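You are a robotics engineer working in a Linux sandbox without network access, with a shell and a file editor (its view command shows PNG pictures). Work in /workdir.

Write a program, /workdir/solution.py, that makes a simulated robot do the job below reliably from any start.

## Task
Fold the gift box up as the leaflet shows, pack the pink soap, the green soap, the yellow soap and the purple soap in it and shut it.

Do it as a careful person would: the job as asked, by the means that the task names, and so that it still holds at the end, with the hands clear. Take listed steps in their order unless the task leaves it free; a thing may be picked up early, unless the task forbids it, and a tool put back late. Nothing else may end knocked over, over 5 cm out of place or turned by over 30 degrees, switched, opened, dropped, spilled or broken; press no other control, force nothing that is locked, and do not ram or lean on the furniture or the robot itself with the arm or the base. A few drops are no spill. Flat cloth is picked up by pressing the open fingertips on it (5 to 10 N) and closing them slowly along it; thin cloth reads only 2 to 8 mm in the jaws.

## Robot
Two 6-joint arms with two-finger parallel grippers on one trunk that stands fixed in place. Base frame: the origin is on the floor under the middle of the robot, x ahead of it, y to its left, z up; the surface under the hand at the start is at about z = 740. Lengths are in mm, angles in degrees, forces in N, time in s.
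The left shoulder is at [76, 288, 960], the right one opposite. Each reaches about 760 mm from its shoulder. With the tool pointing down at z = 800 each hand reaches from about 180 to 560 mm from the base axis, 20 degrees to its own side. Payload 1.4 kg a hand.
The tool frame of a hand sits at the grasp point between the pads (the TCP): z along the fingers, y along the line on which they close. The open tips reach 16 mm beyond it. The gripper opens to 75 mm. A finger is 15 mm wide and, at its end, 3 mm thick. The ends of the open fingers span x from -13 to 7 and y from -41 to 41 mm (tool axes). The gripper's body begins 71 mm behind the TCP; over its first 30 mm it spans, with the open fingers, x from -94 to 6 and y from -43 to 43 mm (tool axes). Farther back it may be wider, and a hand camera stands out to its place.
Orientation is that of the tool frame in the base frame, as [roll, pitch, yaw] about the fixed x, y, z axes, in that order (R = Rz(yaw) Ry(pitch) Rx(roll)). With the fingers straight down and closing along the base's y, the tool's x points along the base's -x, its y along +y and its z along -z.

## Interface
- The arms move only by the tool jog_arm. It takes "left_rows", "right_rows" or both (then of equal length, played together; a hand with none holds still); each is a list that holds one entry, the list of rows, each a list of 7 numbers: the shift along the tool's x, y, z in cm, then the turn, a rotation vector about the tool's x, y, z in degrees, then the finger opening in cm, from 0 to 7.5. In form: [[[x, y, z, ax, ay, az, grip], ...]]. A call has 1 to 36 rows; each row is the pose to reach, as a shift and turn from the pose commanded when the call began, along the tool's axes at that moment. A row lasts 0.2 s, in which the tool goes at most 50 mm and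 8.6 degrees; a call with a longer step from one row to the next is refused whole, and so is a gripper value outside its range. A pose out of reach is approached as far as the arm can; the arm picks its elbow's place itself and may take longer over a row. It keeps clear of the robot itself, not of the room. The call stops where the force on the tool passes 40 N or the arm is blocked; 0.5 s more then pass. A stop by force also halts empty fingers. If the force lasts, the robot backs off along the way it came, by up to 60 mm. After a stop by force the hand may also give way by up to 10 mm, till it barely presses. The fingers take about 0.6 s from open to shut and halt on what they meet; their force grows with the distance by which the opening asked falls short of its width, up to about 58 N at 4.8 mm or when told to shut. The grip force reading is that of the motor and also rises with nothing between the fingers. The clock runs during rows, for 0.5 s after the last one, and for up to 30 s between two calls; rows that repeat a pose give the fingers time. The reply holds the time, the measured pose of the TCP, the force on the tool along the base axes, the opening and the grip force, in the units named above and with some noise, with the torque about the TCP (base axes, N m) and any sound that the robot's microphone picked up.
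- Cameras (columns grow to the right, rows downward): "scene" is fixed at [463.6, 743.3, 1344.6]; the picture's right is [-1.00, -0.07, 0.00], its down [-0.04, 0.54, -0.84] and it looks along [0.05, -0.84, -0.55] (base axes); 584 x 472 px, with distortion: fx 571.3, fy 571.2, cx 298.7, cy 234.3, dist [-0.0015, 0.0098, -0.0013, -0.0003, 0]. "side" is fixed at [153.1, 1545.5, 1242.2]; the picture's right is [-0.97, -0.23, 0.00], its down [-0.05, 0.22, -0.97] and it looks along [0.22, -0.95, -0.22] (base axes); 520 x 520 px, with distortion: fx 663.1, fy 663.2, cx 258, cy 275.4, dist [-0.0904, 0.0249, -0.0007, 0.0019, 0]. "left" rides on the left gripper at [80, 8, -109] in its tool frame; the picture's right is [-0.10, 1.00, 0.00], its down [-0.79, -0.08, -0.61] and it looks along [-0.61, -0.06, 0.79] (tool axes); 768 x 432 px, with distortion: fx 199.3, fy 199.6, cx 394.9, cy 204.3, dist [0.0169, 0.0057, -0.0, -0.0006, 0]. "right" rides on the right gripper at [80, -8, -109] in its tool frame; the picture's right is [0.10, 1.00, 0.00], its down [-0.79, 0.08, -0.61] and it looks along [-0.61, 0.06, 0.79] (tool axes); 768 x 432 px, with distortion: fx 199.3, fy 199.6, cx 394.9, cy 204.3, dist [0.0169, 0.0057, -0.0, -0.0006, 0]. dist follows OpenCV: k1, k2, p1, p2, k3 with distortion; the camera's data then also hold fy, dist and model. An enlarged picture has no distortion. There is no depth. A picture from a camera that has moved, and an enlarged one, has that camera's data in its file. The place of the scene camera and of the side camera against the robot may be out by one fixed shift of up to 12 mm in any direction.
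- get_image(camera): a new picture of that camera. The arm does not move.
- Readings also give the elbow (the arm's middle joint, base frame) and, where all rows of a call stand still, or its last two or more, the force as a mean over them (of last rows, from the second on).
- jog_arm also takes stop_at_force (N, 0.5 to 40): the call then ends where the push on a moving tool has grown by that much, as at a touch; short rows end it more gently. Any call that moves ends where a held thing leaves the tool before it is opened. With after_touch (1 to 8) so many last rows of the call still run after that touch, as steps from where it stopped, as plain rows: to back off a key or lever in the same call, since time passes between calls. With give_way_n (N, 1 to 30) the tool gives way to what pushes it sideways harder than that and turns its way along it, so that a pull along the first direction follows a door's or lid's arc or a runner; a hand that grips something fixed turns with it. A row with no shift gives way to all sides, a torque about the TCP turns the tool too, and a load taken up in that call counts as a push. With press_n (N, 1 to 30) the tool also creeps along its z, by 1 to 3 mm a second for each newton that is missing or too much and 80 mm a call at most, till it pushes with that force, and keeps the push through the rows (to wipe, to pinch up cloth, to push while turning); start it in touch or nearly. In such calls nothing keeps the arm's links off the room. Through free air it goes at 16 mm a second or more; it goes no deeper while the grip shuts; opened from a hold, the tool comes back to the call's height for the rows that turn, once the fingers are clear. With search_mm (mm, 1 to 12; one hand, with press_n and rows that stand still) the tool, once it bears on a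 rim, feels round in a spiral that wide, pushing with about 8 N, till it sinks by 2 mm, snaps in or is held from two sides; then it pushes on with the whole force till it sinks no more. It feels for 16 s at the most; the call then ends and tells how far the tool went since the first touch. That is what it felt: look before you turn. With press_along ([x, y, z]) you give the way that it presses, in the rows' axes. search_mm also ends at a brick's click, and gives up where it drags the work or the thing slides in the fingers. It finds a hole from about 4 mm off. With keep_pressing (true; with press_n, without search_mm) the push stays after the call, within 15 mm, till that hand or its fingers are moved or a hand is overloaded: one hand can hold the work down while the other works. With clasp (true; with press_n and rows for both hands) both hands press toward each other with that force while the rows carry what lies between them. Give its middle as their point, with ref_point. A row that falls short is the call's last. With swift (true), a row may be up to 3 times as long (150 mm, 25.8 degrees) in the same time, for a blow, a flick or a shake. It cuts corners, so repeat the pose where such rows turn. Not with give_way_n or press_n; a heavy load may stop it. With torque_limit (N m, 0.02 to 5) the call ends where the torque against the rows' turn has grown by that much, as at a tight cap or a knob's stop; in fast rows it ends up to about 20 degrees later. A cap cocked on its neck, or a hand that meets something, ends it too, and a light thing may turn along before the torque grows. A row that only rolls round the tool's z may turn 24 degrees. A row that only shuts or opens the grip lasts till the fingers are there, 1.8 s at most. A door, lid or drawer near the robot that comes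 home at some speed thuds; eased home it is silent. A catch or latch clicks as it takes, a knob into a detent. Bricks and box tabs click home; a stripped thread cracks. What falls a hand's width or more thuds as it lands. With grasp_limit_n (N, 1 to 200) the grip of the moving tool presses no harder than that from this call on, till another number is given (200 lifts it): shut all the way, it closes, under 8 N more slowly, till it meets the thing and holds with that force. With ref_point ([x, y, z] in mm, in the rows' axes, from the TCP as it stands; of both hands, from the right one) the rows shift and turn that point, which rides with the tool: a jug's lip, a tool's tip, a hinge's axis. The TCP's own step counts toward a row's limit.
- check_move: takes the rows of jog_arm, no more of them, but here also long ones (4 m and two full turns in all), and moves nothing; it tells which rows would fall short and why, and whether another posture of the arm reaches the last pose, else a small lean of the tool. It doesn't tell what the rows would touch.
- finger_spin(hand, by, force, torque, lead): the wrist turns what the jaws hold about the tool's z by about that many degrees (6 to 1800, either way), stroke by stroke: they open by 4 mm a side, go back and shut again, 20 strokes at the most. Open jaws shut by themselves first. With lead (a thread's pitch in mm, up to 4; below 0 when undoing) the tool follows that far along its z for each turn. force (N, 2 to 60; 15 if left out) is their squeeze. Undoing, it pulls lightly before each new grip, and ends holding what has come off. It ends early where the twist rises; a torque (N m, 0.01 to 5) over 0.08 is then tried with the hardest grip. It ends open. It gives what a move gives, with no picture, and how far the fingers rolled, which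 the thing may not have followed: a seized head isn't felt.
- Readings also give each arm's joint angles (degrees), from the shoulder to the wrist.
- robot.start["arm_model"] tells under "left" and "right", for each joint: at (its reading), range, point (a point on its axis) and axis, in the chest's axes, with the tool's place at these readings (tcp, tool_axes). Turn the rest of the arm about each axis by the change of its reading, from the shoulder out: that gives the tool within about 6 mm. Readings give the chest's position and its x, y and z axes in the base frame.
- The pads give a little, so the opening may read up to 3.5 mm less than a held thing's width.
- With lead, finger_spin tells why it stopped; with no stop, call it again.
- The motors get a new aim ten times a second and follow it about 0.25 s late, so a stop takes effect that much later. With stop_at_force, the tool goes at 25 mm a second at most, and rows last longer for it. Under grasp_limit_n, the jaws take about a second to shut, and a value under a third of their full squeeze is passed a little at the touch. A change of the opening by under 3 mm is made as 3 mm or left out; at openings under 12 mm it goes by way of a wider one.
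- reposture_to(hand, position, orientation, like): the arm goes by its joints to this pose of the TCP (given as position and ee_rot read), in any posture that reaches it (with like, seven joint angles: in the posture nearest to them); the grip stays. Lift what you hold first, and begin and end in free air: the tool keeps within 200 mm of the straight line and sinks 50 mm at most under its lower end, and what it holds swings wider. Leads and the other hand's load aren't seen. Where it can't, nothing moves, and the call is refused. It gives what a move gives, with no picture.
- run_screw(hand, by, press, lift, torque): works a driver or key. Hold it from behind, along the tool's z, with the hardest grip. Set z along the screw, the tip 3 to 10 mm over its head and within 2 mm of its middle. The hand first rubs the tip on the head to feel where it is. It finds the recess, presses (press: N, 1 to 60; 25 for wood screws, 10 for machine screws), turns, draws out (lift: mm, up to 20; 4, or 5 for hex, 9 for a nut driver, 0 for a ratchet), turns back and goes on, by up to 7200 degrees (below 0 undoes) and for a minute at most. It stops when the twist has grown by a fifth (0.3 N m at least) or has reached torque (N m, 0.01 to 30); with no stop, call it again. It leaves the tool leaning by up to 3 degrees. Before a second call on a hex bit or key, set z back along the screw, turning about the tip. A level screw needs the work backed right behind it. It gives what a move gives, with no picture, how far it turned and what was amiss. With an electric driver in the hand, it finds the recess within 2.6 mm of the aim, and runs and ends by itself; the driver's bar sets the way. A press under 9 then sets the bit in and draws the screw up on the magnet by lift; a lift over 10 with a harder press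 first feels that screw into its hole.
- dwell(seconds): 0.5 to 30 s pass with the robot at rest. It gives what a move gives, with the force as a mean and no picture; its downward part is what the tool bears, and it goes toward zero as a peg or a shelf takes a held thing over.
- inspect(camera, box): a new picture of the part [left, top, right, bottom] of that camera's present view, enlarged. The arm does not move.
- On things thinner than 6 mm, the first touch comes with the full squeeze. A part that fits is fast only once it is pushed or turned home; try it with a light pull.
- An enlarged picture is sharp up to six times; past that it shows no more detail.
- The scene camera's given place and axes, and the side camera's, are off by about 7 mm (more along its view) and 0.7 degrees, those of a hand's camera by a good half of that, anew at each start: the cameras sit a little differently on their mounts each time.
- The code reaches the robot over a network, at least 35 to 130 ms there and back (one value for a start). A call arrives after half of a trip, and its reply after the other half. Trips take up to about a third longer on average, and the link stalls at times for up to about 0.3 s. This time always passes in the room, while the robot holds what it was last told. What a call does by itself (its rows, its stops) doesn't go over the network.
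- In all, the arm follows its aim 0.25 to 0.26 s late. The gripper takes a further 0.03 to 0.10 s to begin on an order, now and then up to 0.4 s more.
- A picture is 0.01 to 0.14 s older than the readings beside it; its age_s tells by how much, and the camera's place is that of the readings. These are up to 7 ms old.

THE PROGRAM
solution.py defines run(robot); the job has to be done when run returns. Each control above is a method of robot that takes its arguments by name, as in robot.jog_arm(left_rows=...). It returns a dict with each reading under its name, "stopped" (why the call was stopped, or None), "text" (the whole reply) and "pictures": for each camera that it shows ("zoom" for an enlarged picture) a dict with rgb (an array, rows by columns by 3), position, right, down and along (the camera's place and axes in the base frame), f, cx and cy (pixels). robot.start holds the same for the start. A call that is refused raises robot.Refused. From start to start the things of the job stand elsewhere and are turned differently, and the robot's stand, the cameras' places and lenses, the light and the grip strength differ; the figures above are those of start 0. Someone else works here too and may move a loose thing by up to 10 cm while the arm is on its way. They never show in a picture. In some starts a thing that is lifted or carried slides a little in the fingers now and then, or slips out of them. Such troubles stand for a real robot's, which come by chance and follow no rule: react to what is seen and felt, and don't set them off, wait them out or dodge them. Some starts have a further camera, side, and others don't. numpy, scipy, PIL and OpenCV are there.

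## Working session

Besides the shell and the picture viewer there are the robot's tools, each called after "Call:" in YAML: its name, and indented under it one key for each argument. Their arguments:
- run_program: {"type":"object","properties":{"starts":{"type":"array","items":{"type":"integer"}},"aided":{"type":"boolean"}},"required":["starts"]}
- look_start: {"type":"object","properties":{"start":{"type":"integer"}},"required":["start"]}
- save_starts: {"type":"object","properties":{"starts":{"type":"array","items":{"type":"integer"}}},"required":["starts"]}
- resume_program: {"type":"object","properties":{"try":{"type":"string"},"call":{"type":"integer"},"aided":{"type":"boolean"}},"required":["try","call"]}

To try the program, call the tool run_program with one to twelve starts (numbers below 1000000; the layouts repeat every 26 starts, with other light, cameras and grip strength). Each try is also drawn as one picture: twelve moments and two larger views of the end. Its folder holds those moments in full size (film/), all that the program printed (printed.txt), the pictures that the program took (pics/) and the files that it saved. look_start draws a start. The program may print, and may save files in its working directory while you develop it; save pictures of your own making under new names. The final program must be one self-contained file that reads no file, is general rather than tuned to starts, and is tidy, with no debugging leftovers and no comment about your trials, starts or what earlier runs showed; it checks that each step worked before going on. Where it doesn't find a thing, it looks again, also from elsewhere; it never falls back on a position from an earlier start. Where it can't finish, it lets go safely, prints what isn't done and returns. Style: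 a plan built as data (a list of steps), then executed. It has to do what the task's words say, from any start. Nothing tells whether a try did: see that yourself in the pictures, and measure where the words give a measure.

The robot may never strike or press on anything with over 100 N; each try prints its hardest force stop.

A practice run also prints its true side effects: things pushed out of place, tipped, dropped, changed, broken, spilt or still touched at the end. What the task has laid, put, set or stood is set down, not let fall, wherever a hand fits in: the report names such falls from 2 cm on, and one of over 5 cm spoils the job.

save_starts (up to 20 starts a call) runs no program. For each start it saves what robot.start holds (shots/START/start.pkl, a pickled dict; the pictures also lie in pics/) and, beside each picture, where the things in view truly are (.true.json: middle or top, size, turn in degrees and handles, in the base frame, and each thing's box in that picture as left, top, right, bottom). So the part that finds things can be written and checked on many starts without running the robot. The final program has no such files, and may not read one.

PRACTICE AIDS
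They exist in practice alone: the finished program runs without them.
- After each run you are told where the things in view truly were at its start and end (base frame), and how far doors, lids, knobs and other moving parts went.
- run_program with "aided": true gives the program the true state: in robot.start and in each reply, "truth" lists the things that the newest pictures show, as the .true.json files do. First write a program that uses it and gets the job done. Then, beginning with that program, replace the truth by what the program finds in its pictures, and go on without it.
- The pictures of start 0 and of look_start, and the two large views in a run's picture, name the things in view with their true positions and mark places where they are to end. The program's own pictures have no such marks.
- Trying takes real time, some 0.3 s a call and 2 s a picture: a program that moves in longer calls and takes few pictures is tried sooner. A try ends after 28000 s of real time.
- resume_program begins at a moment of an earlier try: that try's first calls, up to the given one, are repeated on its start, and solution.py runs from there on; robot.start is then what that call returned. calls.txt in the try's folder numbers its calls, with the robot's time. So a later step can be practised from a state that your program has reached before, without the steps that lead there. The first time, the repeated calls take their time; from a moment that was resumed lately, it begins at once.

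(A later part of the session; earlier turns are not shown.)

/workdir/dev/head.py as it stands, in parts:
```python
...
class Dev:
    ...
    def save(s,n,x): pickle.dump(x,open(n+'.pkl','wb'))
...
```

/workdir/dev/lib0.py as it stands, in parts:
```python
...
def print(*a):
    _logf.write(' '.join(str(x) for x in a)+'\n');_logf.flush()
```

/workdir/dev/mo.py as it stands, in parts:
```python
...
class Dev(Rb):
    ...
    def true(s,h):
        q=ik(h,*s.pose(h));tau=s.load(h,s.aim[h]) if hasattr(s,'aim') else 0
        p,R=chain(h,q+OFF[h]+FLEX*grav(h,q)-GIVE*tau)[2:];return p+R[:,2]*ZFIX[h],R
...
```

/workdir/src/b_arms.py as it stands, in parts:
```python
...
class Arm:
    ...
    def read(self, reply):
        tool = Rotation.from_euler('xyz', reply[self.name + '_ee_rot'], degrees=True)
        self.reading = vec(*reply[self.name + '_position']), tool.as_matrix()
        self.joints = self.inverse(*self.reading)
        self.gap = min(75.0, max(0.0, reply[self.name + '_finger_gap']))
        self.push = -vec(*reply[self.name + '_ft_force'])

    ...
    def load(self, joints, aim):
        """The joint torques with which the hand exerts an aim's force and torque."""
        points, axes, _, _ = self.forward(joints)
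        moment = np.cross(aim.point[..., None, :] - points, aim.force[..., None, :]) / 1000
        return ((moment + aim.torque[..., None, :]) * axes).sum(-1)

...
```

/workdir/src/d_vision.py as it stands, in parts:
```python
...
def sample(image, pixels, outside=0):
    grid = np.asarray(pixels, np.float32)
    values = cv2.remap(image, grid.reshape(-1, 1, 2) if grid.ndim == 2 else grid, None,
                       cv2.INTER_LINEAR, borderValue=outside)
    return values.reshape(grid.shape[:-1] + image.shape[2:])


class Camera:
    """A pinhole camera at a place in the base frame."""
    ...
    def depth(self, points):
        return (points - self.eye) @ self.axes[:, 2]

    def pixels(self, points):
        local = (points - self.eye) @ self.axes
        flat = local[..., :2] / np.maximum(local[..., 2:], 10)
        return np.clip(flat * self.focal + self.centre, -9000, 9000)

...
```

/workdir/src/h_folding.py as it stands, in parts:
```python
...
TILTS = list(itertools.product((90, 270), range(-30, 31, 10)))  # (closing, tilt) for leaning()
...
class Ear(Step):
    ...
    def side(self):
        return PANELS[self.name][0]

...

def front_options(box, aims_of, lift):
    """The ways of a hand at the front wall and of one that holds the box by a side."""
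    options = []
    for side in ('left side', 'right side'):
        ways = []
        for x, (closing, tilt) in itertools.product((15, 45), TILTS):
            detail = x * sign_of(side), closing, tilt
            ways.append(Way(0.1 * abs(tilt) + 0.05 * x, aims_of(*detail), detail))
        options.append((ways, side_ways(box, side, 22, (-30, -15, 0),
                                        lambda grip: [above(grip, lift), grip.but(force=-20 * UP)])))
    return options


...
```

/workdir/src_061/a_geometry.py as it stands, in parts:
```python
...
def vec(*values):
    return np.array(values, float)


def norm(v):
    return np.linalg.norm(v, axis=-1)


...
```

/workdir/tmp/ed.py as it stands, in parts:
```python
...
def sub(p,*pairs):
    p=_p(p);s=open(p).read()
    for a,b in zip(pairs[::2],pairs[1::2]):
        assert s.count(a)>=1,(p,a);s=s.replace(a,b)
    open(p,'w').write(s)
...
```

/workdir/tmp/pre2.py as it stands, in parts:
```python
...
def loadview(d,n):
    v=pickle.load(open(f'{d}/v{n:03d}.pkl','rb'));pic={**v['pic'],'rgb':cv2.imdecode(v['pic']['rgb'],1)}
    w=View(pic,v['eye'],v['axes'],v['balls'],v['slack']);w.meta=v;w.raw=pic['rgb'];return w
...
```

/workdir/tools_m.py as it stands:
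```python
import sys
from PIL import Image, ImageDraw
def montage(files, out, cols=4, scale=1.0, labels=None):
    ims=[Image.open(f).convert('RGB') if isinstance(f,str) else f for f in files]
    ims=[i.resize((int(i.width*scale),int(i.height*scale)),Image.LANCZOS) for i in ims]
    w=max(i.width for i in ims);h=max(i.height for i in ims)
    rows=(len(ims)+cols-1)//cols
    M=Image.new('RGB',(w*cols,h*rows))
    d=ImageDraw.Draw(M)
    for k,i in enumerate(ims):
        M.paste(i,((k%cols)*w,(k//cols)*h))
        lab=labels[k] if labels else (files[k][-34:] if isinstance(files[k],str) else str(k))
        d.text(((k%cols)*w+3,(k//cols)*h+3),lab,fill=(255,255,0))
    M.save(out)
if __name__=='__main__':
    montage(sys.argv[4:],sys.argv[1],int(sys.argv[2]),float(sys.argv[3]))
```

```bash
cd /workdir && sed -n 330,640p src/h_folding.py; cat src/z_plan.py
```

```text
        for x, (closing, tilt) in itertools.product((15, 45), TILTS):
            detail = x * sign_of(side), closing, tilt
            ways.append(Way(0.1 * abs(tilt) + 0.05 * x, aims_of(*detail), detail))
        options.append((ways, side_ways(box, side, 22, (-30, -15, 0),
                                        lambda grip: [above(grip, lift), grip.but(force=-20 * UP)])))
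    return options


class FrontWall(Step):
    """Raise the front wall.

    The hand behind lifts the box by a side, so that the other can get a fingertip under
    the card, and then holds it down.
    """
    loose = [[{'front wall': wall, 'wall top': top, 'inner wall': inner}
              for wall in np.arange(2, 91, 8.0)
              for top, inner in ((3, 3), (25, 10), (50, 12), (55, 38), (46, 62), (80, 99))]]

    def __str__(self):
        return 'raise the front wall'

    def done(self, work):
        return work.box.angles['front wall'] > 35

    @staticmethod
    def under(x, closing, tilt):
        low = leaning(-90, 40, closing, tilt)
        return [Aim(vec(x, -183, 10), low), Aim(vec(x, -153, 9), low), Aim(vec(x, -149, 14), low, force=Y + UP)]

    def options(self, work):
        def aims(*detail):
            low = self.under(*detail)[0]
            return [above(low, 40), low, raising(*detail, 50), raising(*detail, 91)]

        return front_options(work.box, aims, 38)

    def act(self, work, lifter, holder):
        detail = lifter.way.detail
        under = self.under(*detail)
        grip = take_side(work, holder)
        holder.follow(above(grip, 38))
        lifter.follow(*under[:2])
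        lifter.follow_with(holder, [grip, grip.but(force=-20 * UP)], under[2], step=8)
        dev.note('under', lifter, ROLLED)  #D
        lifter.follow(*(raising(*detail, wall) for wall in range(21, 92, 10)), step=8)
        work.wait(2)
        dev.note('up', lifter, ROLLED)  #D
        back = [raising(*detail, wall, off) for wall, off in ((80, 1), (65, 1), (48, 8))]
        lifter.follow(*back, back[-1].shifted(-25 * Y))
        holder.let_go()
        work.box = work.box.bent({'front wall': 50.0, 'wall top': 2.0, 'inner wall': 2.0})


@dataclass(frozen=True)
class Roll(Step):
    """Roll the end of the front wall in over the ears, while the other hand holds a side.

    At the end the roll is squeezed and the hand rocked toward the lid, which drags the
    inner wall down and its tabs into their slots.
    """
    loose = FrontWall.loose

    def __str__(self):
        return 'roll the front wall over the ears'

    def done(self, work):
        hopeful = work.clicks or work.tries[Lock()] < work.tries[self]
        return hopeful and work.box.angles['front wall'] > 80 and curl_of(work.box) > 160

    def righting(self, box, x, closing, tilt):
        """The aims that stand the wall upright and bring its end level, by how curled that is."""
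        wall = min(box.angles['front wall'], 70)
        if curl_of(box) < 70:
            near = raising(x, closing, tilt, wall, 12)
            return [near.shifted(-25 * Y), near,
                    *(raising(x, closing, tilt, angle) for angle in np.linspace(wall, 91, 5)),
                    *self.curling(x, closing, tilt)[:3]]
        low = np.clip(48 * cos_sin(wall)[1] - 6, 8, 30)
        outer = TIP - Y * cos_sin(closing)[1] * 37.5
        return [Aim(vec(x, y, z), leaning(-90, lean, closing, tilt), 75, outer, push * Y)
                for y, z, lean, push in ((-125, low + 45, 40, 0), (-125, low, 40, 0), (-104, low, 40, 0),
                                         (-88, 30, 38, 2), (-75, 36, 32, 3), (-62, 38, 25, 5))]

    def curling(self, x, closing, tilt):
        """The aims that roll the card in with the inner finger, while the outer backs the wall."""
        aims = []
        for curl, lean, spare, push in ((40, 30, 15, 7), (65, 28, 15, 7), (90, 25, 18, 7), (105, 20, 6, 7),
                                        (120, 15, 0, 7), (135, 10, -3, 7), (150, 5, -3, 0)):
            turn, origin = panel_frame(roll_folds(90, curl), 'inner wall')
            point = origin + turn @ vec(x, -146, -CARD / 2)
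            gap = 45 if curl < 80 else (point[1] + 63) / cos_sin(lean)[0]
            tip = TIP + Y * cos_sin(closing)[1] * (gap + max(0, spare)) / 2
            aims.append(Aim(point, leaning(-90, lean, closing, tilt), gap + spare, tip,
                            push * (turn[:, 2] if curl <= 100 else -UP)))
        return aims

    @staticmethod
    def squeezing(x, closing, tilt, lean, press=0.0, torque=0.0):
        """The roll between the fingers, with the hand rocked toward the lid."""
        return Aim(vec(x, -58.3 - 0.18 * lean, 28), leaning(90, lean, closing, tilt),
                   force=-UP * press, torque=-X * torque)

    def options(self, work):
        def aims(*detail):
            first = self.righting(work.box, *detail)
            return [*first[:2], first[-4], first[-1], self.curling(*detail)[5],
                    self.squeezing(*detail, 9, 25, 1.6)]

        return front_options(work.box, aims, 0)

    def act(self, work, roller, holder):
        holder.follow(take_side(work, holder).but(force=-20 * UP))
        roller.follow(*self.righting(work.box, *roller.way.detail), step=8)
        dev.note('90', roller, ROLLED)  #D
        roller.follow(*self.curling(*roller.way.detail)[3:], step=4, grasp_limit_n=25)
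        self.seat(work, roller)
        roller.let_go()
        holder.let_go()
        work.box = work.box.bent({'front wall': 90.0, 'wall top': 80.0, 'inner wall': 99.0})

    def seat(self, work, hand):
        """Squeeze the roll shut, lifting its tabs over the base, and rock them into their slots."""
        def squeezing(*values):
            return self.squeezing(*hand.way.detail, *values)

        for _ in range(3):
            hand.follow(squeezing(8).but(gap=24).shifted(vec(0, 4, -4)), step=4)
            hand.follow(*[squeezing(lean, -2).shifted(-4 * UP) for lean in (4, 0, 0, 0)], grasp_limit_n=200)
            dev.tab('shut', hand)  #D
            if hand.arm.gap < 12:
                break
        if not 6 < hand.arm.gap < 12:
            raise Setback('the roll is not between the fingers')
        hand.tie(squeezing(0))
        hand.follow(squeezing(0, 25))
        torque = 0.3 + 0.062 * np.clip(TABLE + RIM - hand.arm.actual().point[2], 12, 30)
        for lean in range(6, 19, 3):
            if lean > 9 and (work.clicks >= 2 or not hand.reaches(squeezing(lean, 25, torque))):
                break
            rocked = squeezing(lean, 25, torque)
            hand.follow(rocked, rocked, turn=2)
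            dev.tab('rocked %d' % lean, hand)  #D
        hand.follow(rocked.but(force=ZERO))
        hand.follow(*[rocked.but(force=ZERO, torque=rocked.torque * part, gap=26) for part in (1, 0.7, 0)])
        dev.tab('opened', hand)  #D


@dataclass(frozen=True)
class Lock(Step):
    """Press the roll home; both of its tabs must have clicked into their slots."""
    loose = Roll.loose

    def __str__(self):
        return 'click the tabs into their slots'

    def done(self, work):
        wanted = 2 if work.tries[self] < 3 else 1
        return work.tries[self] and work.clicks >= wanted and Roll().done(work)

    def options(self, work):
        x = (0, 45, -45)[work.tries[self] % 3] if work.clicks else 0
        tips = [standing(vec(x, -57, RIM), leaning(toward, lean, closing), 26)
                for closing in (0, 180) for toward, lean in ((90, 5), (0, 10), (180, 10), (-90, 10))]
        return [([Way(0, [above(tip, 25), tip], (tip,)) for tip in tips],)] if Roll().done(work) else []

    def act(self, work, hand):
        tip, = hand.way.detail
        hand.press(tip)
        work.wait(1)
        dev.tab('pressed', hand)  #D
        hand.let_go(0)
        work.box = work.box.bent({'wall top': 88.0, 'inner wall': 91.0})


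class BackWall(Step):
    """Raise the back wall.

    The hand in front tips the box by its front wall, so that the other can get a
    fingertip under the lid, and then holds it down.
    """
    loose = [any_angle('back wall'), any_angle('lid')]

    def __str__(self):
        return 'raise the back wall'

    def done(self, work):
        return work.box.angles['back wall'] > 30

    @staticmethod
    def grips(closing, tilt):
        """The front wall held as the box lies, and with the box tipped forward."""
        grip = Aim(vec(0, -58.3, 20), leaning(0, 0, closing, tilt))
        pivot, turn = -63 * Y, rot(14 * X)
        return grip, grip.placed(pivot - turn @ pivot + 3 * UP, turn)

    @staticmethod
    def strokes(closing, tilt):
        """The aims that go under the lid, and those that raise it."""
        low = leaning(90, 40, closing, tilt)
        under = [Aim(vec(0, 250, 10), low), Aim(vec(0, 206, 10), low),
                 Aim(vec(0, 203, 16), low, force=UP - Y)]
        up = [touching({'back wall': wall, 'lid': lid}, 'lid', (0, 109.6 + out), low, push)
              for wall, lid, out, push in (
                  (14, 9, 92, 1.5), (24, 12, 88, 1.5), (36, 14, 80, 2), (50, 15, 62, 2),
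                  (64, 15, 42, 2.5), (76, 15, 32, 3), (86, 16, 28, 3.5))]
        return under, up

    def options(self, work):
        holds, lifts = [], []
        for detail in TILTS:
            (grip, tipped), (under, up) = self.grips(*detail), self.strokes(*detail)
            aims = [grip.but(gap=35).drawn_back(50), grip.but(force=-10 * UP), tipped]
            holds.append(Way(0.2 * abs(detail[1]), aims, detail))
            aims = [above(under[0], 70).shifted(25 * Y), up[3], under[0], up[-1]]
            lifts.append(Way(0.2 * abs(detail[1]), aims, detail))
        return [(holds, lifts)]

    def act(self, work, holder, lifter):
        (grip, tipped), (under, up) = self.grips(*holder.way.detail), self.strokes(*lifter.way.detail)
        holder.grasp(grip)
        holder.follow(tipped)
        lifter.follow(under[0].shifted(25 * Y), *under[:2])
        lifter.follow_with(holder, [grip, grip.but(force=-10 * UP)], under[2], step=8)
        lifter.follow(*up, step=8)
        work.wait(3)
        dev.note('up', lifter, LIDDED)  #D
        lifter.follow(up[-2].unloaded(), up[-3].unloaded(), up[-3].unloaded().shifted(90 * Y), step=10)
        holder.let_go()
        work.box = work.box.bent({'back wall': 45.0, 'lid': 10.0})


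class Shut(Step):
    """Bring the lid over, tuck its flap in behind the front wall and press it home.

    The hand in front first holds the box and then pushes on the flap. The hand behind
    ends with both fingertips on the lid, the rear one holding the box down.
    """
    loose = [[{'back wall': wall, 'lid': lid} for wall in np.arange(38, 91, 10.0)
              for lid in np.arange(4, 95, 8.0)], any_angle('flap')]
    WALL, SPAN = 87, 62.0

    def __str__(self):
        return 'shut the lid'

    def done(self, work):
        return work.box.angles['back wall'] + work.box.angles['lid'] > 175

    def raised(self, slope):
        return {'back wall': self.WALL, 'lid': 180 - self.WALL - slope}

    def tucking(self, closing, tilt):
        """The aim that holds the box, and those that push the flap in as the lid sinks."""
        axes = leaning(-90, 45, closing, tilt)
        pushes = [touching({**self.raised(slope), 'flap': flap}, 'flap', (0, 222.6 + out), axes, push, off)
                  for slope, flap, out, push, off in (
                      (28, 57, 26, 0, 12), (28, 60, 26, 0.5, 0), (28, 80, 26, 3, 0),
                      (27, 103, 27, 5.5, 0), (21, 101, 25, 5.8, 0), (14, 99, 21, 6.5, 0))]
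        return Aim(vec(0, -58, RIM + 1), axes, force=2 * Y - 12 * UP), pushes

    def astride(self, closing, tilt, slope, pull, press, push):
        """Both tips on the lid: the rear one pulls and presses, the other pushes on the lid."""
        turn, origin = panel_frame(self.raised(slope), 'lid')
        tip = TIP + Y * cos_sin(closing)[1] * (self.SPAN / 2 + 1.2)
        return Aim(origin + turn @ vec(0, 118.2, -CARD / 2), leaning(90, slope, closing, tilt),
                   self.SPAN, tip, turn[:, 2] * push - Y * pull - UP * press,
                   np.cross(turn[:, 1] * (self.SPAN + 2.4), turn[:, 2] * push) / 1000)

    def swinging(self, box, closing, tilt):
        """The aims that swing the lid over the box with one tip, and set the other on it."""
        aims = []
        for wall, lid, lean, push, off in (
                (min(45, box.angles['back wall']), 8, 60, 0, 15), (55, 14, 56, 1, 0),
                (70, 24, 48, 1.7, 0), (82, 36, 40, 2, 0), (87, 50, 32, 2.3, 0), (87, 64, 26, 2.5, 0)):
            turn, origin = panel_frame({'back wall': wall, 'lid': lid}, 'lid')
            tip = TIP - Y * cos_sin(closing)[1] * (self.SPAN / 2 + 1.2)
            aims.append(Aim(origin + turn @ vec(0, 120.6 + self.SPAN, -CARD / 2 - off),
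                            leaning(90, lean, closing, tilt), self.SPAN, tip, push * turn[:, 2]))
        return [aims[0].shifted(30 * Y), *aims,
                self.astride(closing, tilt, 28, 0, 3, 2), self.astride(closing, tilt, 28, 0, 9, 1)]

    def options(self, work):
        tucks, swings = [], []
        for detail in TILTS:
            (hold, pushes), aims = self.tucking(*detail), self.swinging(work.box, *detail)
            tucks.append(Way(0.2 * abs(detail[1]), [above(hold, 25), hold, pushes[0], pushes[3]], detail))
            aims = [*aims[:2], aims[4], aims[-1], self.astride(*detail, 0, 0, 4, 7)]
            if abs(detail[1]) <= 10:
                swings.append(Way(0.5 * abs(detail[1]), aims, detail))
        return [(tucks, swings)]

    def act(self, work, tucker, closer):
        def astride(*values):
            return self.astride(*closer.way.detail, *values)

        hold, pushes = self.tucking(*tucker.way.detail)
        tucker.press(hold)
        closer.follow(*self.swinging(work.box, *closer.way.detail), step=8)
        dev.note('swung', closer, LIDDED)  #D
        tucker.follow(hold.unloaded(), hold.unloaded().shifted(vec(0, -35, 2)),
                      pushes[0].shifted(vec(0, -25, -5)), pushes[0])
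        for push, slope in zip(pushes[1:], (28, 28, 27, 21, 14)):
            tucker.follow_with(closer, [astride(slope, 0.6 * push.force[1], 9, 1.5)], push, step=5)
            dev.note('push', tucker, LIDDED)  #D
        away = [pushes[-1].unloaded().shifted(shift) for shift in (vec(0, -4, 1), vec(0, -50, 30))]
        tucker.follow_with(closer, [astride(13, 0, 9, 3)] * 2, *away, step=8)
        dev.note('out', closer, LIDDED)  #D
        closer.follow(astride(6, 0, 6, 5), astride(0, 0, 4, 7), step=4, turn=2)
        work.wait(3)
        dev.note('home', closer, LIDDED)  #D
        closer.let_go(self.SPAN)
        work.box = work.box.bent({'back wall': 88.0, 'lid': 92.0, 'flap': 86.0})


# ---------------------------------------------------------------- the plan

# The stages come in this order; the steps within one stage may come in any.
PLAN = [
    [Pinch(name, along=0, length=48.2, squeeze=13.5, over=142, rest=74)
     for name in ('left side', 'right side')],
    [Ear(name) for name in ('left front ear', 'right front ear', 'left back ear', 'right back ear')],
    [FrontWall()],
    [Roll(), Lock()],
    [Pinch(name, along=180, length=40.3, squeeze=12, over=162, rest=86)
     for name in ('left wing', 'right wing')],
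    [Pinch('flap', along=0, length=40.3, squeeze=16.5, over=100, rest=45)],
    [BackWall()],
    [Shut()],
]
MOST_SETBACKS = 6


def attempt(work, step, choice):
    """Bring the hands up to the box, make sure that it still lies so, and do the step."""
    planned = work.box
    hands = [Hand(work, arm, way) for arm, way in choice]
    work.park(*(work.arms if len(hands) == 2 else [work.other(hands[0].arm)]))
    for hand in hands:
        dev.log('  way', hand.arm.name, [d for d in hand.way.detail if np.isscalar(d)], 'cost', float(hand.way.cost), 'rating', rating(work, hand.arm, hand.way, work.box.pose[None]))  #D
        work.travel(hand.arm, *hand.placed(hand.way.aims[:1]))
    if not work.look(moving_on=False) or work.box.distance(planned) > 20:
        raise Setback('the box is not where it was')
    hands = [Hand(work, arm, way) for arm, way in choice]
    for hand in hands:
        hand.follow(hand.way.aims[0])
        work.settle(hand.arm)
    step.act(work, *hands)
    work.tries[step] += 1
    if len(hands) == 2:
        work.park(*work.arms)
    work.look(*step.loose)


def next_move(work, steps):
    """One of the steps and how to do it, or else a slide toward a place where one can be done."""
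    for step in steps:
        step.prepare(work)
        least = DOABLE + 2 * min(work.setbacks[step], 2)
        if choice := best_ways(work, step, work.box.pose, least):
            return step, choice
    turning = max(work.box.angles['left side'], work.box.angles['right side']) > 55
    for least in (GOOD, FAIR, DOABLE + 0.3):
        if leg := first_leg(work, steps, Slide(turning), least):
            arm, way, poses = leg
            return Slide(turning, poses), [(arm, way)]
    for step in steps:
        if choice := best_ways(work, step, work.box.pose, 0.5):
            return step, choice
    raise Setback('there is no good place for the box')


def complete(work, stage):
    """Work at a stage until the pictures show all its steps done."""
    for _ in range(15 * len(stage)):
        steps = [step for step in stage if not step.done(work)]
        if not steps:
            return
        step = steps[0]
        if work.tries[step] >= step.most_tries or work.setbacks[step] >= MOST_SETBACKS:
            break
        try:
            step, choice = next_move(work, steps)
            dev.step(work, step)  #D
            attempt(work, step, choice)
        except Setback as setback:
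            dev.log('SETBACK', setback)  #D
            work.setbacks[step if step in stage else steps[0]] += 1
            work.withdraw()
            work.look(*step.loose)
    raise Stuck(f'it did not work to {step}')


def run(robot):
    dev.take(robot.start.get('truth'))  #D
    work, left = Workplace(robot), list(PLAN)
    try:
        work.get_ready()
        while left:
            dev.mark(work, len(PLAN) - len(left))  #D
            complete(work, left[0])
            left.pop(0)
    except (Stuck, Setback, robot.Refused) as trouble:
        dev.log('STUCK', trouble)  #D
        print(f'Stopped: {trouble}. Not done: ' + ', '.join(str(step) for stage in left for step in stage))
    work.withdraw()
```

```bash
cd /workdir && cat tmp/ed.py && cat mockall && cat dev/mock.py && cat dev/tail.py | head -150
```

```text
def _p(p): return '/workdir/'+(p if '.' in p else 'src/'+p+'.py')
def sub(p,*pairs):
    p=_p(p);s=open(p).read()
    for a,b in zip(pairs[::2],pairs[1::2]):
        assert s.count(a)>=1,(p,a);s=s.replace(a,b)
    open(p,'w').write(s)
def between(p,a,b,new):
    p=_p(p);s=open(p).read();i=s.index(a);j=s.index(b,i+1) if b else len(s);open(p,'w').write(s[:i]+new+s[j:])
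#!/bin/bash
cd /workdir; export OMP_NUM_THREADS=1 OPENBLAS_NUM_THREADS=1
L=${@:-$(seq 0 25)}; echo $L | tr ' ' '\n' | xargs -P2 -n1 python3 dev/mock.py > tmp/mock.txt 2>&1
grep -v "^[0-9]* (.*Sh[rl][rl] |" tmp/mock.txt | cut -c1-260; grep "Sh[rl][rl] |" tmp/mock.txt | sort -n | awk '{n=gsub(/>/,">"); printf "%s:%d ", $1, n}'
"""planning dry run with a kinematic robot: python3 dev/mock.py N..."""
exec(open('/workdir/tmp/pre2.py').read())
src=open('/workdir/src/z_plan.py').read();exec(src);ROLLED=LIDDED=()
class D(_D):
    def log(s,*a):
        if VERB and not str(a[0]).startswith('    '): print(*a)
dev=D();VERB='-v' in sys.argv
def one(n):
    st=pickle.load(open(f'/workdir/shots/{n}/start.pkl','rb'))
    class Rob:
        start=st;rows=0
        def jog_arm(s,**k):
            r=dict(st,stopped=None,text='');s.rows+=max(len(v[0]) for n,v in k.items() if 'rows' in n)+3
            for a in w.arms:
                p,R=a.forward(a.joints_at(a.aim)[0])[2:];r[a.name+'_position']=p;r[a.name+'_ee_rot']=Rotation.from_matrix(R).as_euler('xyz',degrees=True);r[a.name+'_finger_gap']=(a.aim.gap or 6.5) if a.aim.gap<55 else 70
            s.last=r;return r
        def dwell(s,seconds): return s.last
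    w=Workplace(Rob());balls=np.vstack([a.balls(a.aim) for a in w.arms])
    V=[View(st['pictures'][c],*camera_pose(st['pictures'][c]),balls,sl) for c,sl in(('left',(10,3)),('right',(10,3)),('scene',(6,.6)))]
    b,_=refined(Box(vec(*TRUE[n]),FLAT),V,COARSE);w.box=b;w.table=Table(V,b);w.look=lambda *a,**k:True;w.settle=lambda a:None
    out=[];t0=time.time()
    try:
        for stage in PLAN:
            for _ in range(30):
                steps=[s for s in stage if not s.done(w)]
                if not steps: break
                step,choice=next_move(w,steps);dev.log(step if type(step) is not Slide else 'slide',w.box.pose,'%.0f'%(time.time()-t0));attempt(w,step,choice)
                if type(step) is Slide: out.append('>%d,%d,%d'%(*w.box.pose[:2],wrapped(w.box.pose[2])));continue
                if type(step) is Pinch:
                    a=w.box.angles[step.name];w.box=w.box.bent({step.name:a+23 if a<40 else step.rest+5})
                    if a<40 and not step.done(w): continue
                if type(step) is Roll: w.clicks=2
                out.append(type(step).__name__[:2]+''.join(a.name[0] for a,_ in choice))
            else: raise Stuck('loop')
    except (Setback,Stuck) as e:
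        if VERB: import traceback;traceback.print_exc();tb=e.__traceback__;exec('while tb.tb_next: tb=tb.tb_next',globals(),d:={'tb':tb});L=d['tb'].tb_frame.f_locals;print({k:v for k,v in L.items() if k in('free','before','room','part')},[(round(o[0])) for o in L.get('options',[])])
        out.append('FAIL %s: %s'%(steps[0],e))
    print(n,TRUE[n],' '.join(out),'| %.0fs cpu %.0fs robot'%(time.time()-t0,w.robot.rows*.2),flush=True)
for n in sys.argv[1:]:
    if n.isdigit(): one(int(n))


def freeze(x):
    if type(x).__name__ in('Arm','Aim','Box','Table','Workplace','Soap'): return ('OBJ',type(x).__name__,{k:freeze(v) for k,v in x.__dict__.items() if k not in('robot','room','tries','setbacks')})
    if type(x) in(list,): return [freeze(v) for v in x]
    if type(x) is dict: return {k:freeze(v) for k,v in x.items()}
    return x
def thaw(x):
    if type(x) is tuple and len(x)==3 and isinstance(x[0],str) and x[0]=='OBJ':
        o=object.__new__(globals()[x[1]]);o.__dict__.update({k:thaw(v) for k,v in x[2].items()})
        if x[1]=='Table': o.room=CELL*ndimage.distance_transform_edt(CELL*np.arange(70)>=o.height[...,None]).astype(np.float32)
        if x[1]=='Workplace': o.tries,o.setbacks=Counter(),Counter()
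        return o
    if type(x) is list: return [thaw(v) for v in x]
    if type(x) is dict: return {k:thaw(v) for k,v in x.items()}
    return x
def marker(work,name):
    work.wait(.5);dev.log('MARK',name,dev.angles(work.box.angles))
    open(f'mark_{name}.pkl','wb').write(zlib.compress(pickle.dumps(dict(clock=dev.clock,work=freeze(work),stage=name,P=dev.P,A=dev.A))))
if RES:
    _run=run;_mark=marker;FULL=PLAN
    def marker(work,name):
        if name>RES['stage']: g=work.__dict__.pop('get_ready',None);_mark(work,name)
    def run(robot):
        global RES,PLAN
        RES=min((pickle.loads(zlib.decompress(base64.b85decode(r))) for r in RES),key=lambda r:norm(r['work'][2]['arms'][0][2]['reading'][0]-robot.start['left_position'])+norm(r['work'][2]['arms'][1][2]['reading'][0]-robot.start['right_position'])+abs(r['clock']-robot.start['clock']))
        PLAN=[[]]*RES['stage']+PLAN[RES['stage']:];dev.P,dev.A=RES['P'],RES['A']
        def init(self,robot): self.__dict__.update(thaw(RES['work']).__dict__);self.robot=robot;self.get_ready=lambda:None
        Workplace.__init__=init;_run(robot)
```

```bash
cd /workdir && python3 - <<'E'
exec(open('tmp/ed.py').read())
sub('h_folding','''def front_options(box, aims_of, lift):
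    """The ways of a hand at the front wall and of one that holds the box by a side."""
''','''def front_options(box, aims_of, offsets, lift):
    """The ways of a hand at the front wall, offset toward a side, and of one that holds that."""
''','itertools.product((15, 45), TILTS)','itertools.product(offsets, TILTS)','0.1 * abs(tilt) + 0.05 * x,','0.1 * abs(tilt) + 0.05 * abs(x),',
'front_options(work.box, aims, 38)','front_options(work.box, aims, (15, 45), 38)','front_options(work.box, aims, 0)','front_options(work.box, aims, (0, -25), 0)')
E
./mockall 1 11 17 0
```

```text
0:6 1:6 11:10 17:9 
```

View /workdir/start0/pics/000_scene.png

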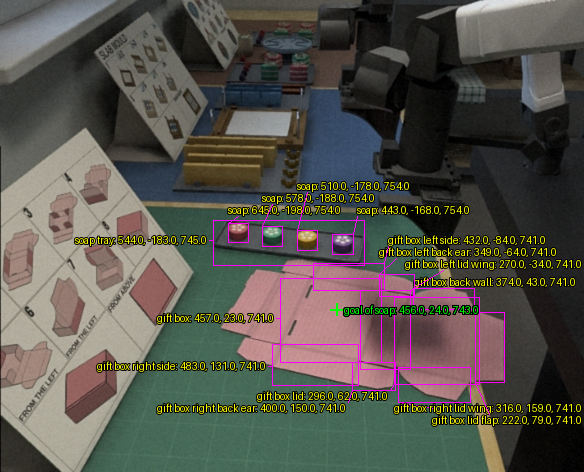

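```bash
cd /workdir && cat dev/head.py 2>/dev/null | head -120; cat build.py; cat tmp/pre2.py; ls dev shots/0 shots/0/pics; python3 - <<'E'
import json,glob
for n in range(26):
    d=json.load(open(glob.glob(f'/workdir/shots/{n}/pics/*scene.true.json')[0]))
    if n==0: print(json.dumps(d)[:2500])
E
```

```text
import pickle, time as _time, zlib, base64, builtins, numpy as np
SH={'front wall':'front','wall top':'top','inner wall':'inner','back wall':'back','right side':'s+','left side':'s-','right front ear':'fe+','left front ear':'fe-','right back ear':'be+','left back ear':'be-','right wing':'w+','left wing':'w-','lid':'lid','flap':'flap'}
class Dev:
    def __init__(s): s.f=open('log.txt','w');s.truth=[];s.n=0;s.clock=0;s.t0=_time.time();s.A={};s.P=None;s.tilt=0;s.fit=None;s.fresh=set();s.cheat=False
    def log(s,*a):
        with np.printoptions(suppress=True,precision=1,linewidth=250):
            s.f.write('%4.0f '%s.clock+' '.join('%.1f'%x if isinstance(x,float) else str(x) for x in a)+'\n');s.f.flush()
    def truth_pose(s): return np.zeros(3) if s.P is None else s.P
    def take(s,truth):
        TN={'lid flap':'flap','right lid wing':'right wing','left lid wing':'left wing'}
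        for t in truth or []:
            if 'now' in t and t['name'].startswith('gift'): n=TN.get(t['name'][9:],t['name'][9:]);s.A[n]=t['now'];s.fresh.add(n)
            if t['name']=='gift box': s.P=np.array([*t['centre'][:2],t['yaw']]);s.tilt=t['tilt'];s.fresh.add('P')
        if truth: s.truth=truth
    def reply(s,body,r):
        s.clock=r['clock'];s.fresh=set();s.take(r.get('truth'))
        for ln in r['text'].split('\n'):
            if not ln.startswith(('clock','left_','right_','stops so far','chest','left joints','right joints','truth')): s.log('    TEXT',ln)
        with open('hist.pkl','ab') as f: pickle.dump(dict(r={k:v for k,v in r.items() if k!='pictures'},arms=[dict(command=a.command,joints=a.joints,heading=a.heading,aim=dict(a.aim.__dict__),actual=dict(a.actual().__dict__)) for a in body.arms]),f)
    def view(s,job,view,arm,pic,balls):
        import cv2
        s.n+=1;view.number=s.n
        pickle.dump(dict(name=arm.name if arm else 'scene',pic={**pic,'rgb':cv2.imencode('.jpg',pic['rgb'],[cv2.IMWRITE_JPEG_QUALITY,98,cv2.IMWRITE_JPEG_SAMPLING_FACTOR,0x111111])[1]},eye=view.eye,axes=view.axes,balls=balls,slack=view.slack[[0,3]],clock=s.clock),open('v%03d.pkl'%s.n,'wb'))
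    def angles(s,A,only=None): return ' '.join('%s=%.0f'%(SH[n],a) for n,a in A.items() if n in SH and (n in only if only is not None else abs(a)>1.5))
    def looked(s,job,box,sure,views,loose):
        err='';loose=[n for f in loose for n in f[0]]
        if s.P is not None:
            s.take(job.robot.dwell(seconds=.5).get('truth'));s.clock+=0
            d=box.pose-s.P;d[2]=(d[2]+180)%360-180
            err='err %s '%d.round(1)+' '.join('%s:%.0f'%(SH[n],s.A[n]) for n in SH if n in s.fresh and abs(s.A[n]-box.angles[n])>3.5)
        s.log('  look' if sure else '  UNSURE',[getattr(v,'number',0) for v in views],s.fit,box.pose,s.angles(box.angles,loose),err)
        with open('looks.pkl','ab') as f: pickle.dump(dict(n=[getattr(v,'number',0) for v in views],before=(job.box.pose,job.box.angles),after=(box.pose,box.angles),loose=loose,sure=sure,P=s.P,A={n:a for n,a in s.A.items() if n in s.fresh},clock=s.clock),f)
    def note(s,tag,hand,only=()):
        a=hand.arm;o,B=hand.frame;x=a.actual();f=lambda v:'[%.0f %.0f %.0f]'%tuple(B.T@v)
        s.log('    '+tag,a.name[0],'lag',f(a.aim.point-x.point),'F',f(a.push),'g %.1f'%a.gap,'tip',f(x.tcp+x.axes@TIP-o),'z',f(x.axes[:,2]*57.3),s.angles({n:v for n,v in s.A.items() if n in s.fresh},only),'tilt %s'%s.tilt if s.tilt else '')
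    def tab(s,tag,h):
        A=s.A
        if 'inner wall' in A:
            R,o=panel_frame(A,'inner wall');tag+=' %.1f %.1f %.1f tab %.1f %.1f'%(A['front wall'],A['wall top'],A['inner wall'],*(o+R@vec(0,-166.5,0))[1:])
        s.note(tag,h,())
    def save(s,n,x): pickle.dump(x,open(n+'.pkl','wb'))
    def mark(s,job,name): marker(job,name)
    def step(s,job,step): s.log('==',step if type(step).__name__!='Slide' else 'slide to %s'%step.poses[-1].round(),job.box.pose,'real %.0f'%(_time.time()-s.t0))
ROLLED=('front wall','wall top','inner wall','left side','right side','left front ear','right front ear');LIDDED=('back wall','lid','flap','left wing','right wing')
dev=Dev()
#!/usr/bin/env python3
"""build.py final | build.py [-x dev/exp.py] [run mark]"""
import sys,glob,re,pickle,zlib,base64
a=sys.argv[1:];src=''.join(open(f).read() for f in sorted(glob.glob('/workdir/src/*.py')))
if a==['final']:
    out=''.join(l for l in src.splitlines(True) if not l.rstrip().endswith('#D'))
else:
    exp=''
    if a[:1]==['-x']: exp=open(a[1]).read();a=a[2:]
    res='RES=None\n'
    if a:
        raws=[]
        for run,mark in zip(a[::2],a[1::2]):
            d=(glob.glob('/workdir/runs/'+run) or glob.glob('/workdir/runs/'+run+'*'))[0];raw=open(f'{d}/mark_{mark}.pkl','rb').read();clock=pickle.loads(zlib.decompress(raw))['clock']
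            raws.append(base64.b85encode(raw));print(d,[l.strip() for l in open(d+'/calls.txt') if abs(float(l.split()[1])-clock)<.25])
        res='RES=%r\n'%raws
    out=open('/workdir/dev/head.py').read()+res+src+open('/workdir/dev/tail.py').read()+exp
open('/workdir/solution.py','w').write(out)
import glob,pickle,json,time,sys
class _D:
    def __getattr__(s,n): return lambda *a,**k:None
dev=_D()
for f in sorted(glob.glob('/workdir/src/[a-y]_*.py')): exec(compile(open(f).read(),f,'exec'))
np.set_printoptions(suppress=True,precision=1,linewidth=200)
sys.path.insert(0,'/workdir')
from tools_m import montage
from PIL import Image
def overlay(view,box,k=1):
    im=(255*(np.clip(view.rgb,0,255)/255)**.8).astype(np.uint8);im[view.clear<.5]=im[view.clear<.5]//2+np.array([0,0,70],np.uint8)
    im=cv2.resize(im,None,fx=k,fy=k)
    f=view.edges(box.panels(),EVERY_EDGE,1.6,3) if box is not None else None
    if f:
        for u,c in zip(view.pixels(f[1]),f[-1]): cv2.circle(im,tuple(np.round((u+.5)*k-.5).astype(int)),1,(0,255,0) if c>.55 else (255,0,0),-1)
    return Image.fromarray(im)
def truebox(truth):
    TN={'lid flap':'flap','right lid wing':'right wing','left lid wing':'left wing'}
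    A={TN.get(t['name'][9:],t['name'][9:]):t['now'] for t in truth if 'now' in t and t['name'].startswith('gift')}
    P=[vec(*t['centre'][:2],t['yaw']) for t in truth if t['name']=='gift box']
    return Box(P[0] if P else None,A)
def loadview(d,n):
    v=pickle.load(open(f'{d}/v{n:03d}.pkl','rb'));pic={**v['pic'],'rgb':cv2.imdecode(v['pic']['rgb'],1)}
    w=View(pic,v['eye'],v['axes'],v['balls'],v['slack']);w.meta=v;w.raw=pic['rgb'];return w
def hist(d):
    f=open(d+'/hist.pkl','rb');o=[]
    while 1:
        try:o.append(pickle.load(f))
        except EOFError:return o
def start_of(d): return pickle.load(open('/workdir/shots/%d/start.pkl'%(int(d.split('start')[1].split('_')[0].strip('/'))%26),'rb'))
TRUE={0:(457,23,77),1:(432,251,0),2:(391,85,-64),3:(444,163,23),4:(421,198,48),5:(440,179,-9),6:(402,166,21),7:(490,179,-90),8:(437,77,-89),9:(417,64,5),10:(470,127,79),11:(577,180,41),12:(432,240,-13),13:(454,32,5),14:(505,203,132),15:(499,68,-8),16:(532,185,-67),17:(481,248,95),18:(452,226,32),19:(477,80,-42),20:(494,29,-27),21:(415,97,-96),22:(401,130,-90),23:(475,98,102),24:(502,113,-23),25:(475,129,-21)}
dev:
box.py
e1.py
e10.py
e11.py
e2.py
e3.py
e4.py
e5.py
e6.py
e7.py
e8.py
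e9.py
flatfit.py
head.py
kin.py
lib0.py
mo.py
mock.py
ops.py
prim.py
probe.py
shut4.py
tail.py
tru.py
two.py
x1.py
x2.py

shots/0:
pics
start.pkl

shots/0/pics:
000_left.json
000_left.png
000_left.true.json
000_right.json
000_right.png
000_right.true.json
000_scene.json
000_scene.png
000_scene.true.json
000_side.json
000_side.png
000_side.true.json
{"time_s": 0.0, "things": [{"name": "gift box", "centre": [457.0, 23.0, 741.0], "size": [173.0, 123.0, 3.0], "yaw": 77.0, "tilt": 0, "foot_top_z": [740.0, 743.0], "box": [280, 278, 381, 362]}, {"name": "soap", "centre": [645.0, -198.0, 754.0], "size": [38.0, 38.0, 20.0], "yaw": -99.0, "tilt": 0, "foot_top_z": [744.0, 764.0], "box": [228, 223, 248, 242]}, {"name": "gift box inside", "top": [456.0, 24.0, 743.0], "size": [146.0, 86.0], "yaw": 77.0}, {"name": "soap", "centre": [578.0, -188.0, 754.0], "size": [38.0, 38.0, 20.0], "yaw": -59.0, "tilt": 0, "foot_top_z": [744.0, 764.0], "box": [262, 226, 282, 246]}, {"name": "soap", "centre": [510.0, -178.0, 754.0], "size": [38.0, 38.0, 20.0], "yaw": -19.0, "tilt": 0, "foot_top_z": [744.0, 764.0], "box": [297, 230, 317, 250]}, {"name": "soap", "centre": [443.0, -168.0, 754.0], "size": [38.0, 38.0, 20.0], "yaw": 21.0, "tilt": 0, "foot_top_z": [744.0, 764.0], "box": [332, 234, 353, 254]}, {"name": "gift box lid", "centre": [296.0, 62.0, 741.0], "moves": "turns", "axis": [0.23, 0.97, 0.0], "pivot": [351.0, 49.0, 741.0], "now": -0.0, "shut_open": [90.0, 0.0], "box": [394, 297, 479, 384]}, {"name": "gift box back wall", "centre": [374.0, 43.0, 741.0], "moves": "turns", "axis": [0.23, 0.97, 0.0], "pivot": [398.0, 38.0, 741.0], "now": -0.0, "shut_open": [90.0, 0.0], "box": [360, 290, 410, 369]}, {"name": "gift box right lid wing", "centre": [316.0, 159.0, 741.0], "handles": [[308.0, 176.0, 741.0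]], "moves": "turns", "axis": [0.97, -0.23, 0.0], "pivot": [315.0, 142.0, 741.0], "now": 0.0, "shut_open": [90.0, 0.0], "box": [398, 367, 470, 402]}, {"name": "gift box lid flap", "centre": [222.0, 79.0, 741.0], "handles": [[210.0, 82.0, 741.0]], "moves": "turns", "axis": [0.23, 0.97, 0.0], "pivot": [241.0, 75.0, 741.0], "now": -0.0, "shut_open": [90.0, 0.0], "box": [475, 312, 504, 382]}, {"name": "gift box right back ear", "centre": [400.0, 150.0, 741.0], "handles": [[379.0, 151.0, 741.0]], "moves": "turns", "axis": [0.23, 0.97, 0.0], "pivot": [427.0, 145.0, 741.0], "now": 0.0, "shut_open": [90.0, 0.0], "box": [352, 362, 395, 390]}, {"name": "gift box left lid wing", "centre": [270.0, -34.0, 741.0], "handles": [[256.0, -46.0, 741.0]], "moves": "turns", "axis": [-0.97, 0.23, 0.0], "pivot": [277.0, -18.0, 741.0], "now": 0.0, "shut_open": [90.0, 0.0], "box": [413, 288, 474, 309]}, {"name": "gift box left back ear", "centre": [349.0, -64.0, 741.0], "handles": [[331.0, -50.0, 741.0]], "moves": "turns", "axis": [0.23, 0.97, 0.0], "pivot
```

```bash
cd /workdir && python3 - <<'E'
import json,glob,numpy as np
for n in range(26):
    S={}
    for f in glob.glob(f'/workdir/shots/{n}/pics/*.true.json'):
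        for t in json.load(open(f))['things']:
            if t['name']=='soap': S.setdefault(tuple(map(int,t['centre'][:2])),[]).append(f.split('_')[-1][:2])
            if t['name']=='soap tray': T=t
    print(n,[(k,int(np.hypot(k[0]-60,k[1]+300)),''.join(sorted(x[0] if x!='si' else '' for x in v))) for k,v in S.items()],T['yaw'])
print(T)
E
python3 - <<'E'
exec(open('/workdir/tmp/pre2.py').read())
import inspect;print(inspect.signature(montage))
ims=[]
for n in (0,3,9,11,14,17,20,24):
    st=pickle.load(open(f'/workdir/shots/{n}/start.pkl','rb'))
    for c in ('scene','right'):
        T=[t for t in json.load(open(f'/workdir/shots/{n}/pics/000_{c}.true.json'))['things'] if t['name']=='soap tray']
        im=Image.fromarray(st['pictures'][c]['rgb'])
        if T:
            b=T[0]['box'];cx,cy=(b[0]+b[2])/2,(b[1]+b[3])/2;w=max(b[2]-b[0],(b[3]-b[1])*1.5)*.6
            im=im.crop((cx-w,cy-w/1.5,cx+w,cy+w/1.5))
        ims.append(im.resize((300,200),Image.BICUBIC))
M=Image.new('RGB',(1200,800))
for i,im in enumerate(ims): M.paste(im,(i%4*300,i//4*200))
M.save('/workdir/tmp/a.png')
E
```

```text
0 [((645, -198), 593, 'lrs'), ((578, -188), 529, 'lrs'), ((510, -178), 466, 'lrs'), ((443, -168), 405, 'lrs')] 81.0
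1 [((350, -82), 362, 'lrs'), ((414, -60), 427, 'lrs'), ((479, -39), 493, 'lrs'), ((543, -18), 559, 'lrs')] 81.0
2 [((281, -158), 262, 'lrs'), ((348, -146), 326, 'lrs'), ((415, -134), 391, 'lrs'), ((482, -123), 457, 'lrs')] 81.0
3 [((256, -160), 240, 'lrs'), ((324, -159), 299, 'lrs'), ((392, -157), 361, 'lrs'), ((460, -156), 425, 'lrs')] -89.0
4 [((261, -227), 213, 'lrs'), ((298, -170), 271, 'lrs'), ((336, -113), 333, 'lrs'), ((373, -56), 396, 'lrs')] -33.0
5 [((283, -105), 296, 'lrs'), ((347, -129), 334, 'lrs'), ((410, -153), 379, 'lrs'), ((474, -177), 431, 'lrs')] -111.0
6 [((367, -309), 307, 'lrs'), ((378, -241), 323, 'lrs'), ((388, -174), 351, 'lrs'), ((398, -107), 389, 'lrs')] -9.0
7 [((404, -28), 438, 'lrs'), ((376, -90), 379, 'lrs'), ((348, -152), 323, 'lrs'), ((320, -214), 273, 'lrs')] 156.0
8 [((447, -210), 397, 'lrs'), ((379, -207), 332, 'lrs'), ((311, -203), 269, 'lrs'), ((243, -200), 208, 'lrs')] 87.0
9 [((589, -236), 532, 'lrs'), ((522, -224), 468, 'lrs'), ((456, -212), 405, 'lrs'), ((389, -200), 343, 'lrs')] 80.0
10 [((395, -256), 337, 'lrs'), ((463, -257), 405, 'lrs'), ((531, -258), 472, 'lrs'), ((599, -258), 540, 'lrs')] 80.0
11 [((505, -68), 501, 'lrs'), ((511, -136), 479, 'lrs'), ((517, -204), 466, 'lrs'), ((523, -272), 463, 'lrs')] 80.0
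12 [((272, -136), 268, 'lrs'), ((332, -104), 335, 'lrs'), ((392, -71), 403, 'lrs'), ((452, -39), 470, 'lrs')] 80.0
13 [((698, -162), 652, 'lrs'), ((636, -189), 586, 'lrs'), ((573, -215), 519, 'lrs'), ((510, -242), 453, 'lrs')] 80.0
14 [((617, -94), 593, 'lrs'), ((549, -98), 529, 'lrs'), ((482, -103), 465, 'lrs'), ((414, -107), 403, 'lrs')] 80.0
15 [((593, -292), 533, 'lrs'), ((536, -255), 478, 'lrs'), ((480, -217), 428, 'lrs'), ((423, -180), 382, 'lrs')] 57.0
16 [((509, -57), 510, 'lrs'), ((464, -108), 447, 'lrs'), ((418, -158), 385, 'lrs'), ((373, -209), 325, 'lrs')] 138.0
17 [((329, -58), 361, 'lrs'), ((397, -55), 416, 'lrs'), ((465, -53), 474, 'lrs'), ((533, -50), 535, 'lrs')] 138.0
18 [((338, -49), 374, 'lrs'), ((402, -72), 411, 'lrs'), ((466, -96), 454, 'lrs'), ((530, -119), 503, 'lrs')] 138.0
19 [((379, -188), 338, 'lrs'), ((447, -189), 402, 'lrs'), ((515, -190), 468, 'lrs'), ((583, -191), 534, 'lrs')] -91.0
20 [((478, -255), 420, 'lrs'), ((544, -272), 484, 'lrs'), ((610, -288), 550, 'lrs'), ((676, -305), 616, 'lrs')] -91.0
21 [((320, -82), 339, 'lrs'), ((310, -149), 292, 'lrs'), ((301, -217), 254, 'lrs'), ((291, -284), 231, 'lrs')] 172.0
22 [((421, -88), 418, 'lrs'), ((488, -101), 472, 'lrs'), ((554, -113), 528, 'lrs'), ((621, -126), 587, 'lrs')] -101.0
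23 [((557, -265), 498, 'lrs'), ((494, -240), 438, 'lrs'), ((430, -216), 379, 'lrs'), ((367, -192), 325, 'lrs')] -101.0
24 [((613, -170), 568, 'lrs'), ((546, -161), 505, 'lrs'), ((478, -153), 443, 'lrs'), ((411, -144), 384, 'lrs')] 83.0
25 [((391, -152), 362, 'lrs'), ((456, -173), 415, 'lrs'), ((520, -195), 471, 'lrs'), ((585, -216), 531, 'lrs')] -108.0
{'name': 'soap tray', 'centre': [488.0, -184.0, 745.0], 'size': [90.0, 280.0, 11.0], 'yaw': -108.0, 'tilt': 0, 'foot_top_z': [740.0, 751.0], 'box': [270, 165, 320, 249]}
(files, out, cols=4, scale=1.0, labels=None)
```

View /workdir/tmp/a.png

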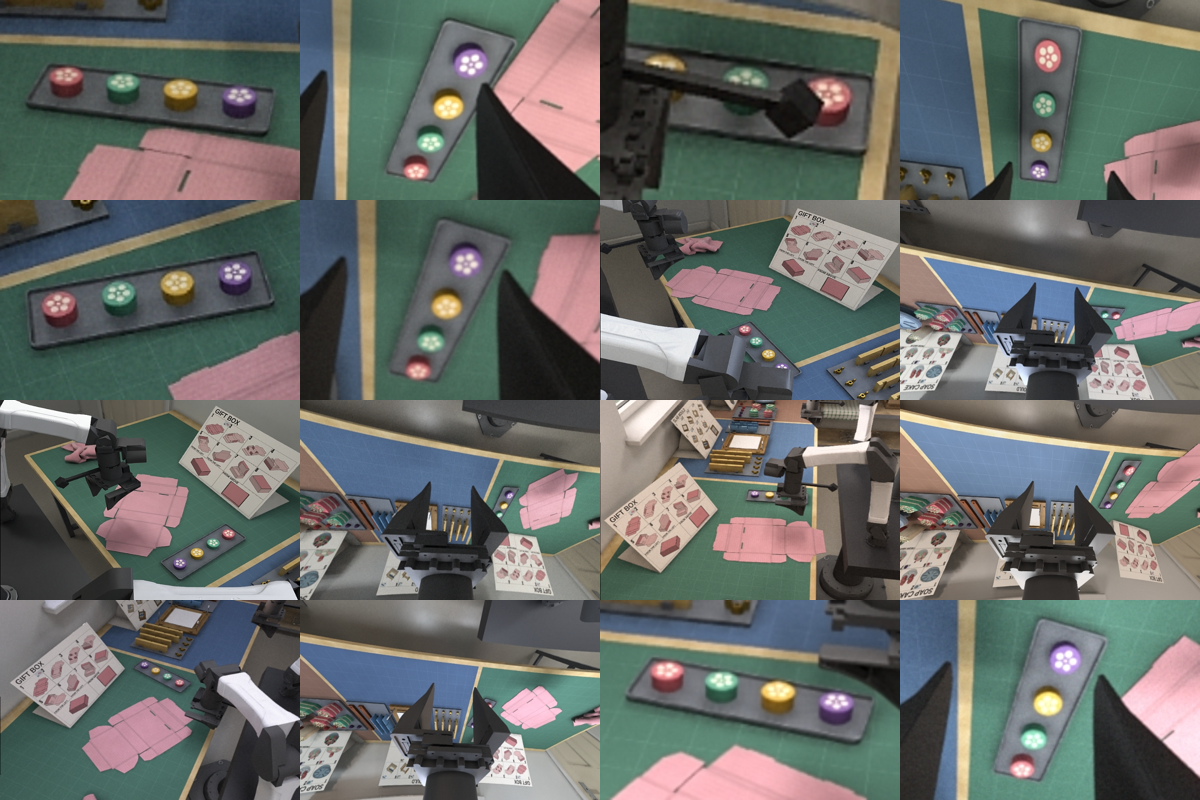

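```bash
cd /workdir && ls runs | tail -12 && ls runs/061_start9* | head -30 | tr '\n' ' ' && python3 - <<'E'
exec(open('/workdir/tmp/pre2.py').read())
out=[]
for d in sorted(glob.glob('/workdir/runs/061*'))+sorted(glob.glob('/workdir/runs/060_start24*')):
    n=int(d.split('start')[1].split('_')[0])%26
    S=[t['centre'] for t in json.load(open(f'/workdir/shots/{n}/pics/000_right.true.json'))['things'] if t['name']=='soap']
    best=[]
    for f in sorted(glob.glob(d+'/v*.pkl')):
        v=pickle.load(open(f,'rb'));c=Camera({**v['pic'],'rgb':np.zeros((int(v['pic']['cy']*0+1),1,3))},v['eye'],v['axes'])
        for k,s in enumerate(S):
            p=vec(*s[:2],764);u=c.pixels(p)
            if c.depth(p)>50 and 30<u[0]<700 and 30<u[1]<400: best.append((c.focal/c.depth(p)*(v['eye'][2]-764)/norm(v['eye']-p),int(f[-7:-4]),k))
    best.sort(reverse=True);seen=set()
    for sc,i,k in best:
        if k in seen: continue
        w=loadview(d,i);p=vec(*S[k][:2],764)
        if sample(w.clear,w.pixels(p[None]))[0]<.9: continue
        seen.add(k)
        G=p+np.dstack([*np.mgrid[-30:30:.4,-30:30:.4],np.zeros((150,150))]);out.append((k,sample(w.raw,w.pixels(G))))
M=np.zeros((600,1200,3),np.uint8);c=[0]*4
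for k,im in out:
    if c[k]<8: M[k*150:k*150+150,c[k]*150:c[k]*150+150]=im;c[k]+=1
Image.fromarray(M).save('/workdir/tmp/a.png')
E
```

```text
060_start16
060_start24
060_start7
061_start0
061_start1
061_start11
061_start16
061_start22
061_start9
062_start22
063_start9
064_start0
calls.txt film film.png hist.pkl log.txt looks.pkl mark_0.pkl mark_1.pkl mark_2.pkl pics printed.txt solution.py v001.pkl v002.pkl v003.pkl v004.pkl v005.pkl v006.pkl v007.pkl v008.pkl v009.pkl v010.pkl v011.pkl v012.pkl v013.pkl v014.pkl v015.pkl v016.pkl v017.pkl v018.pkl 
```

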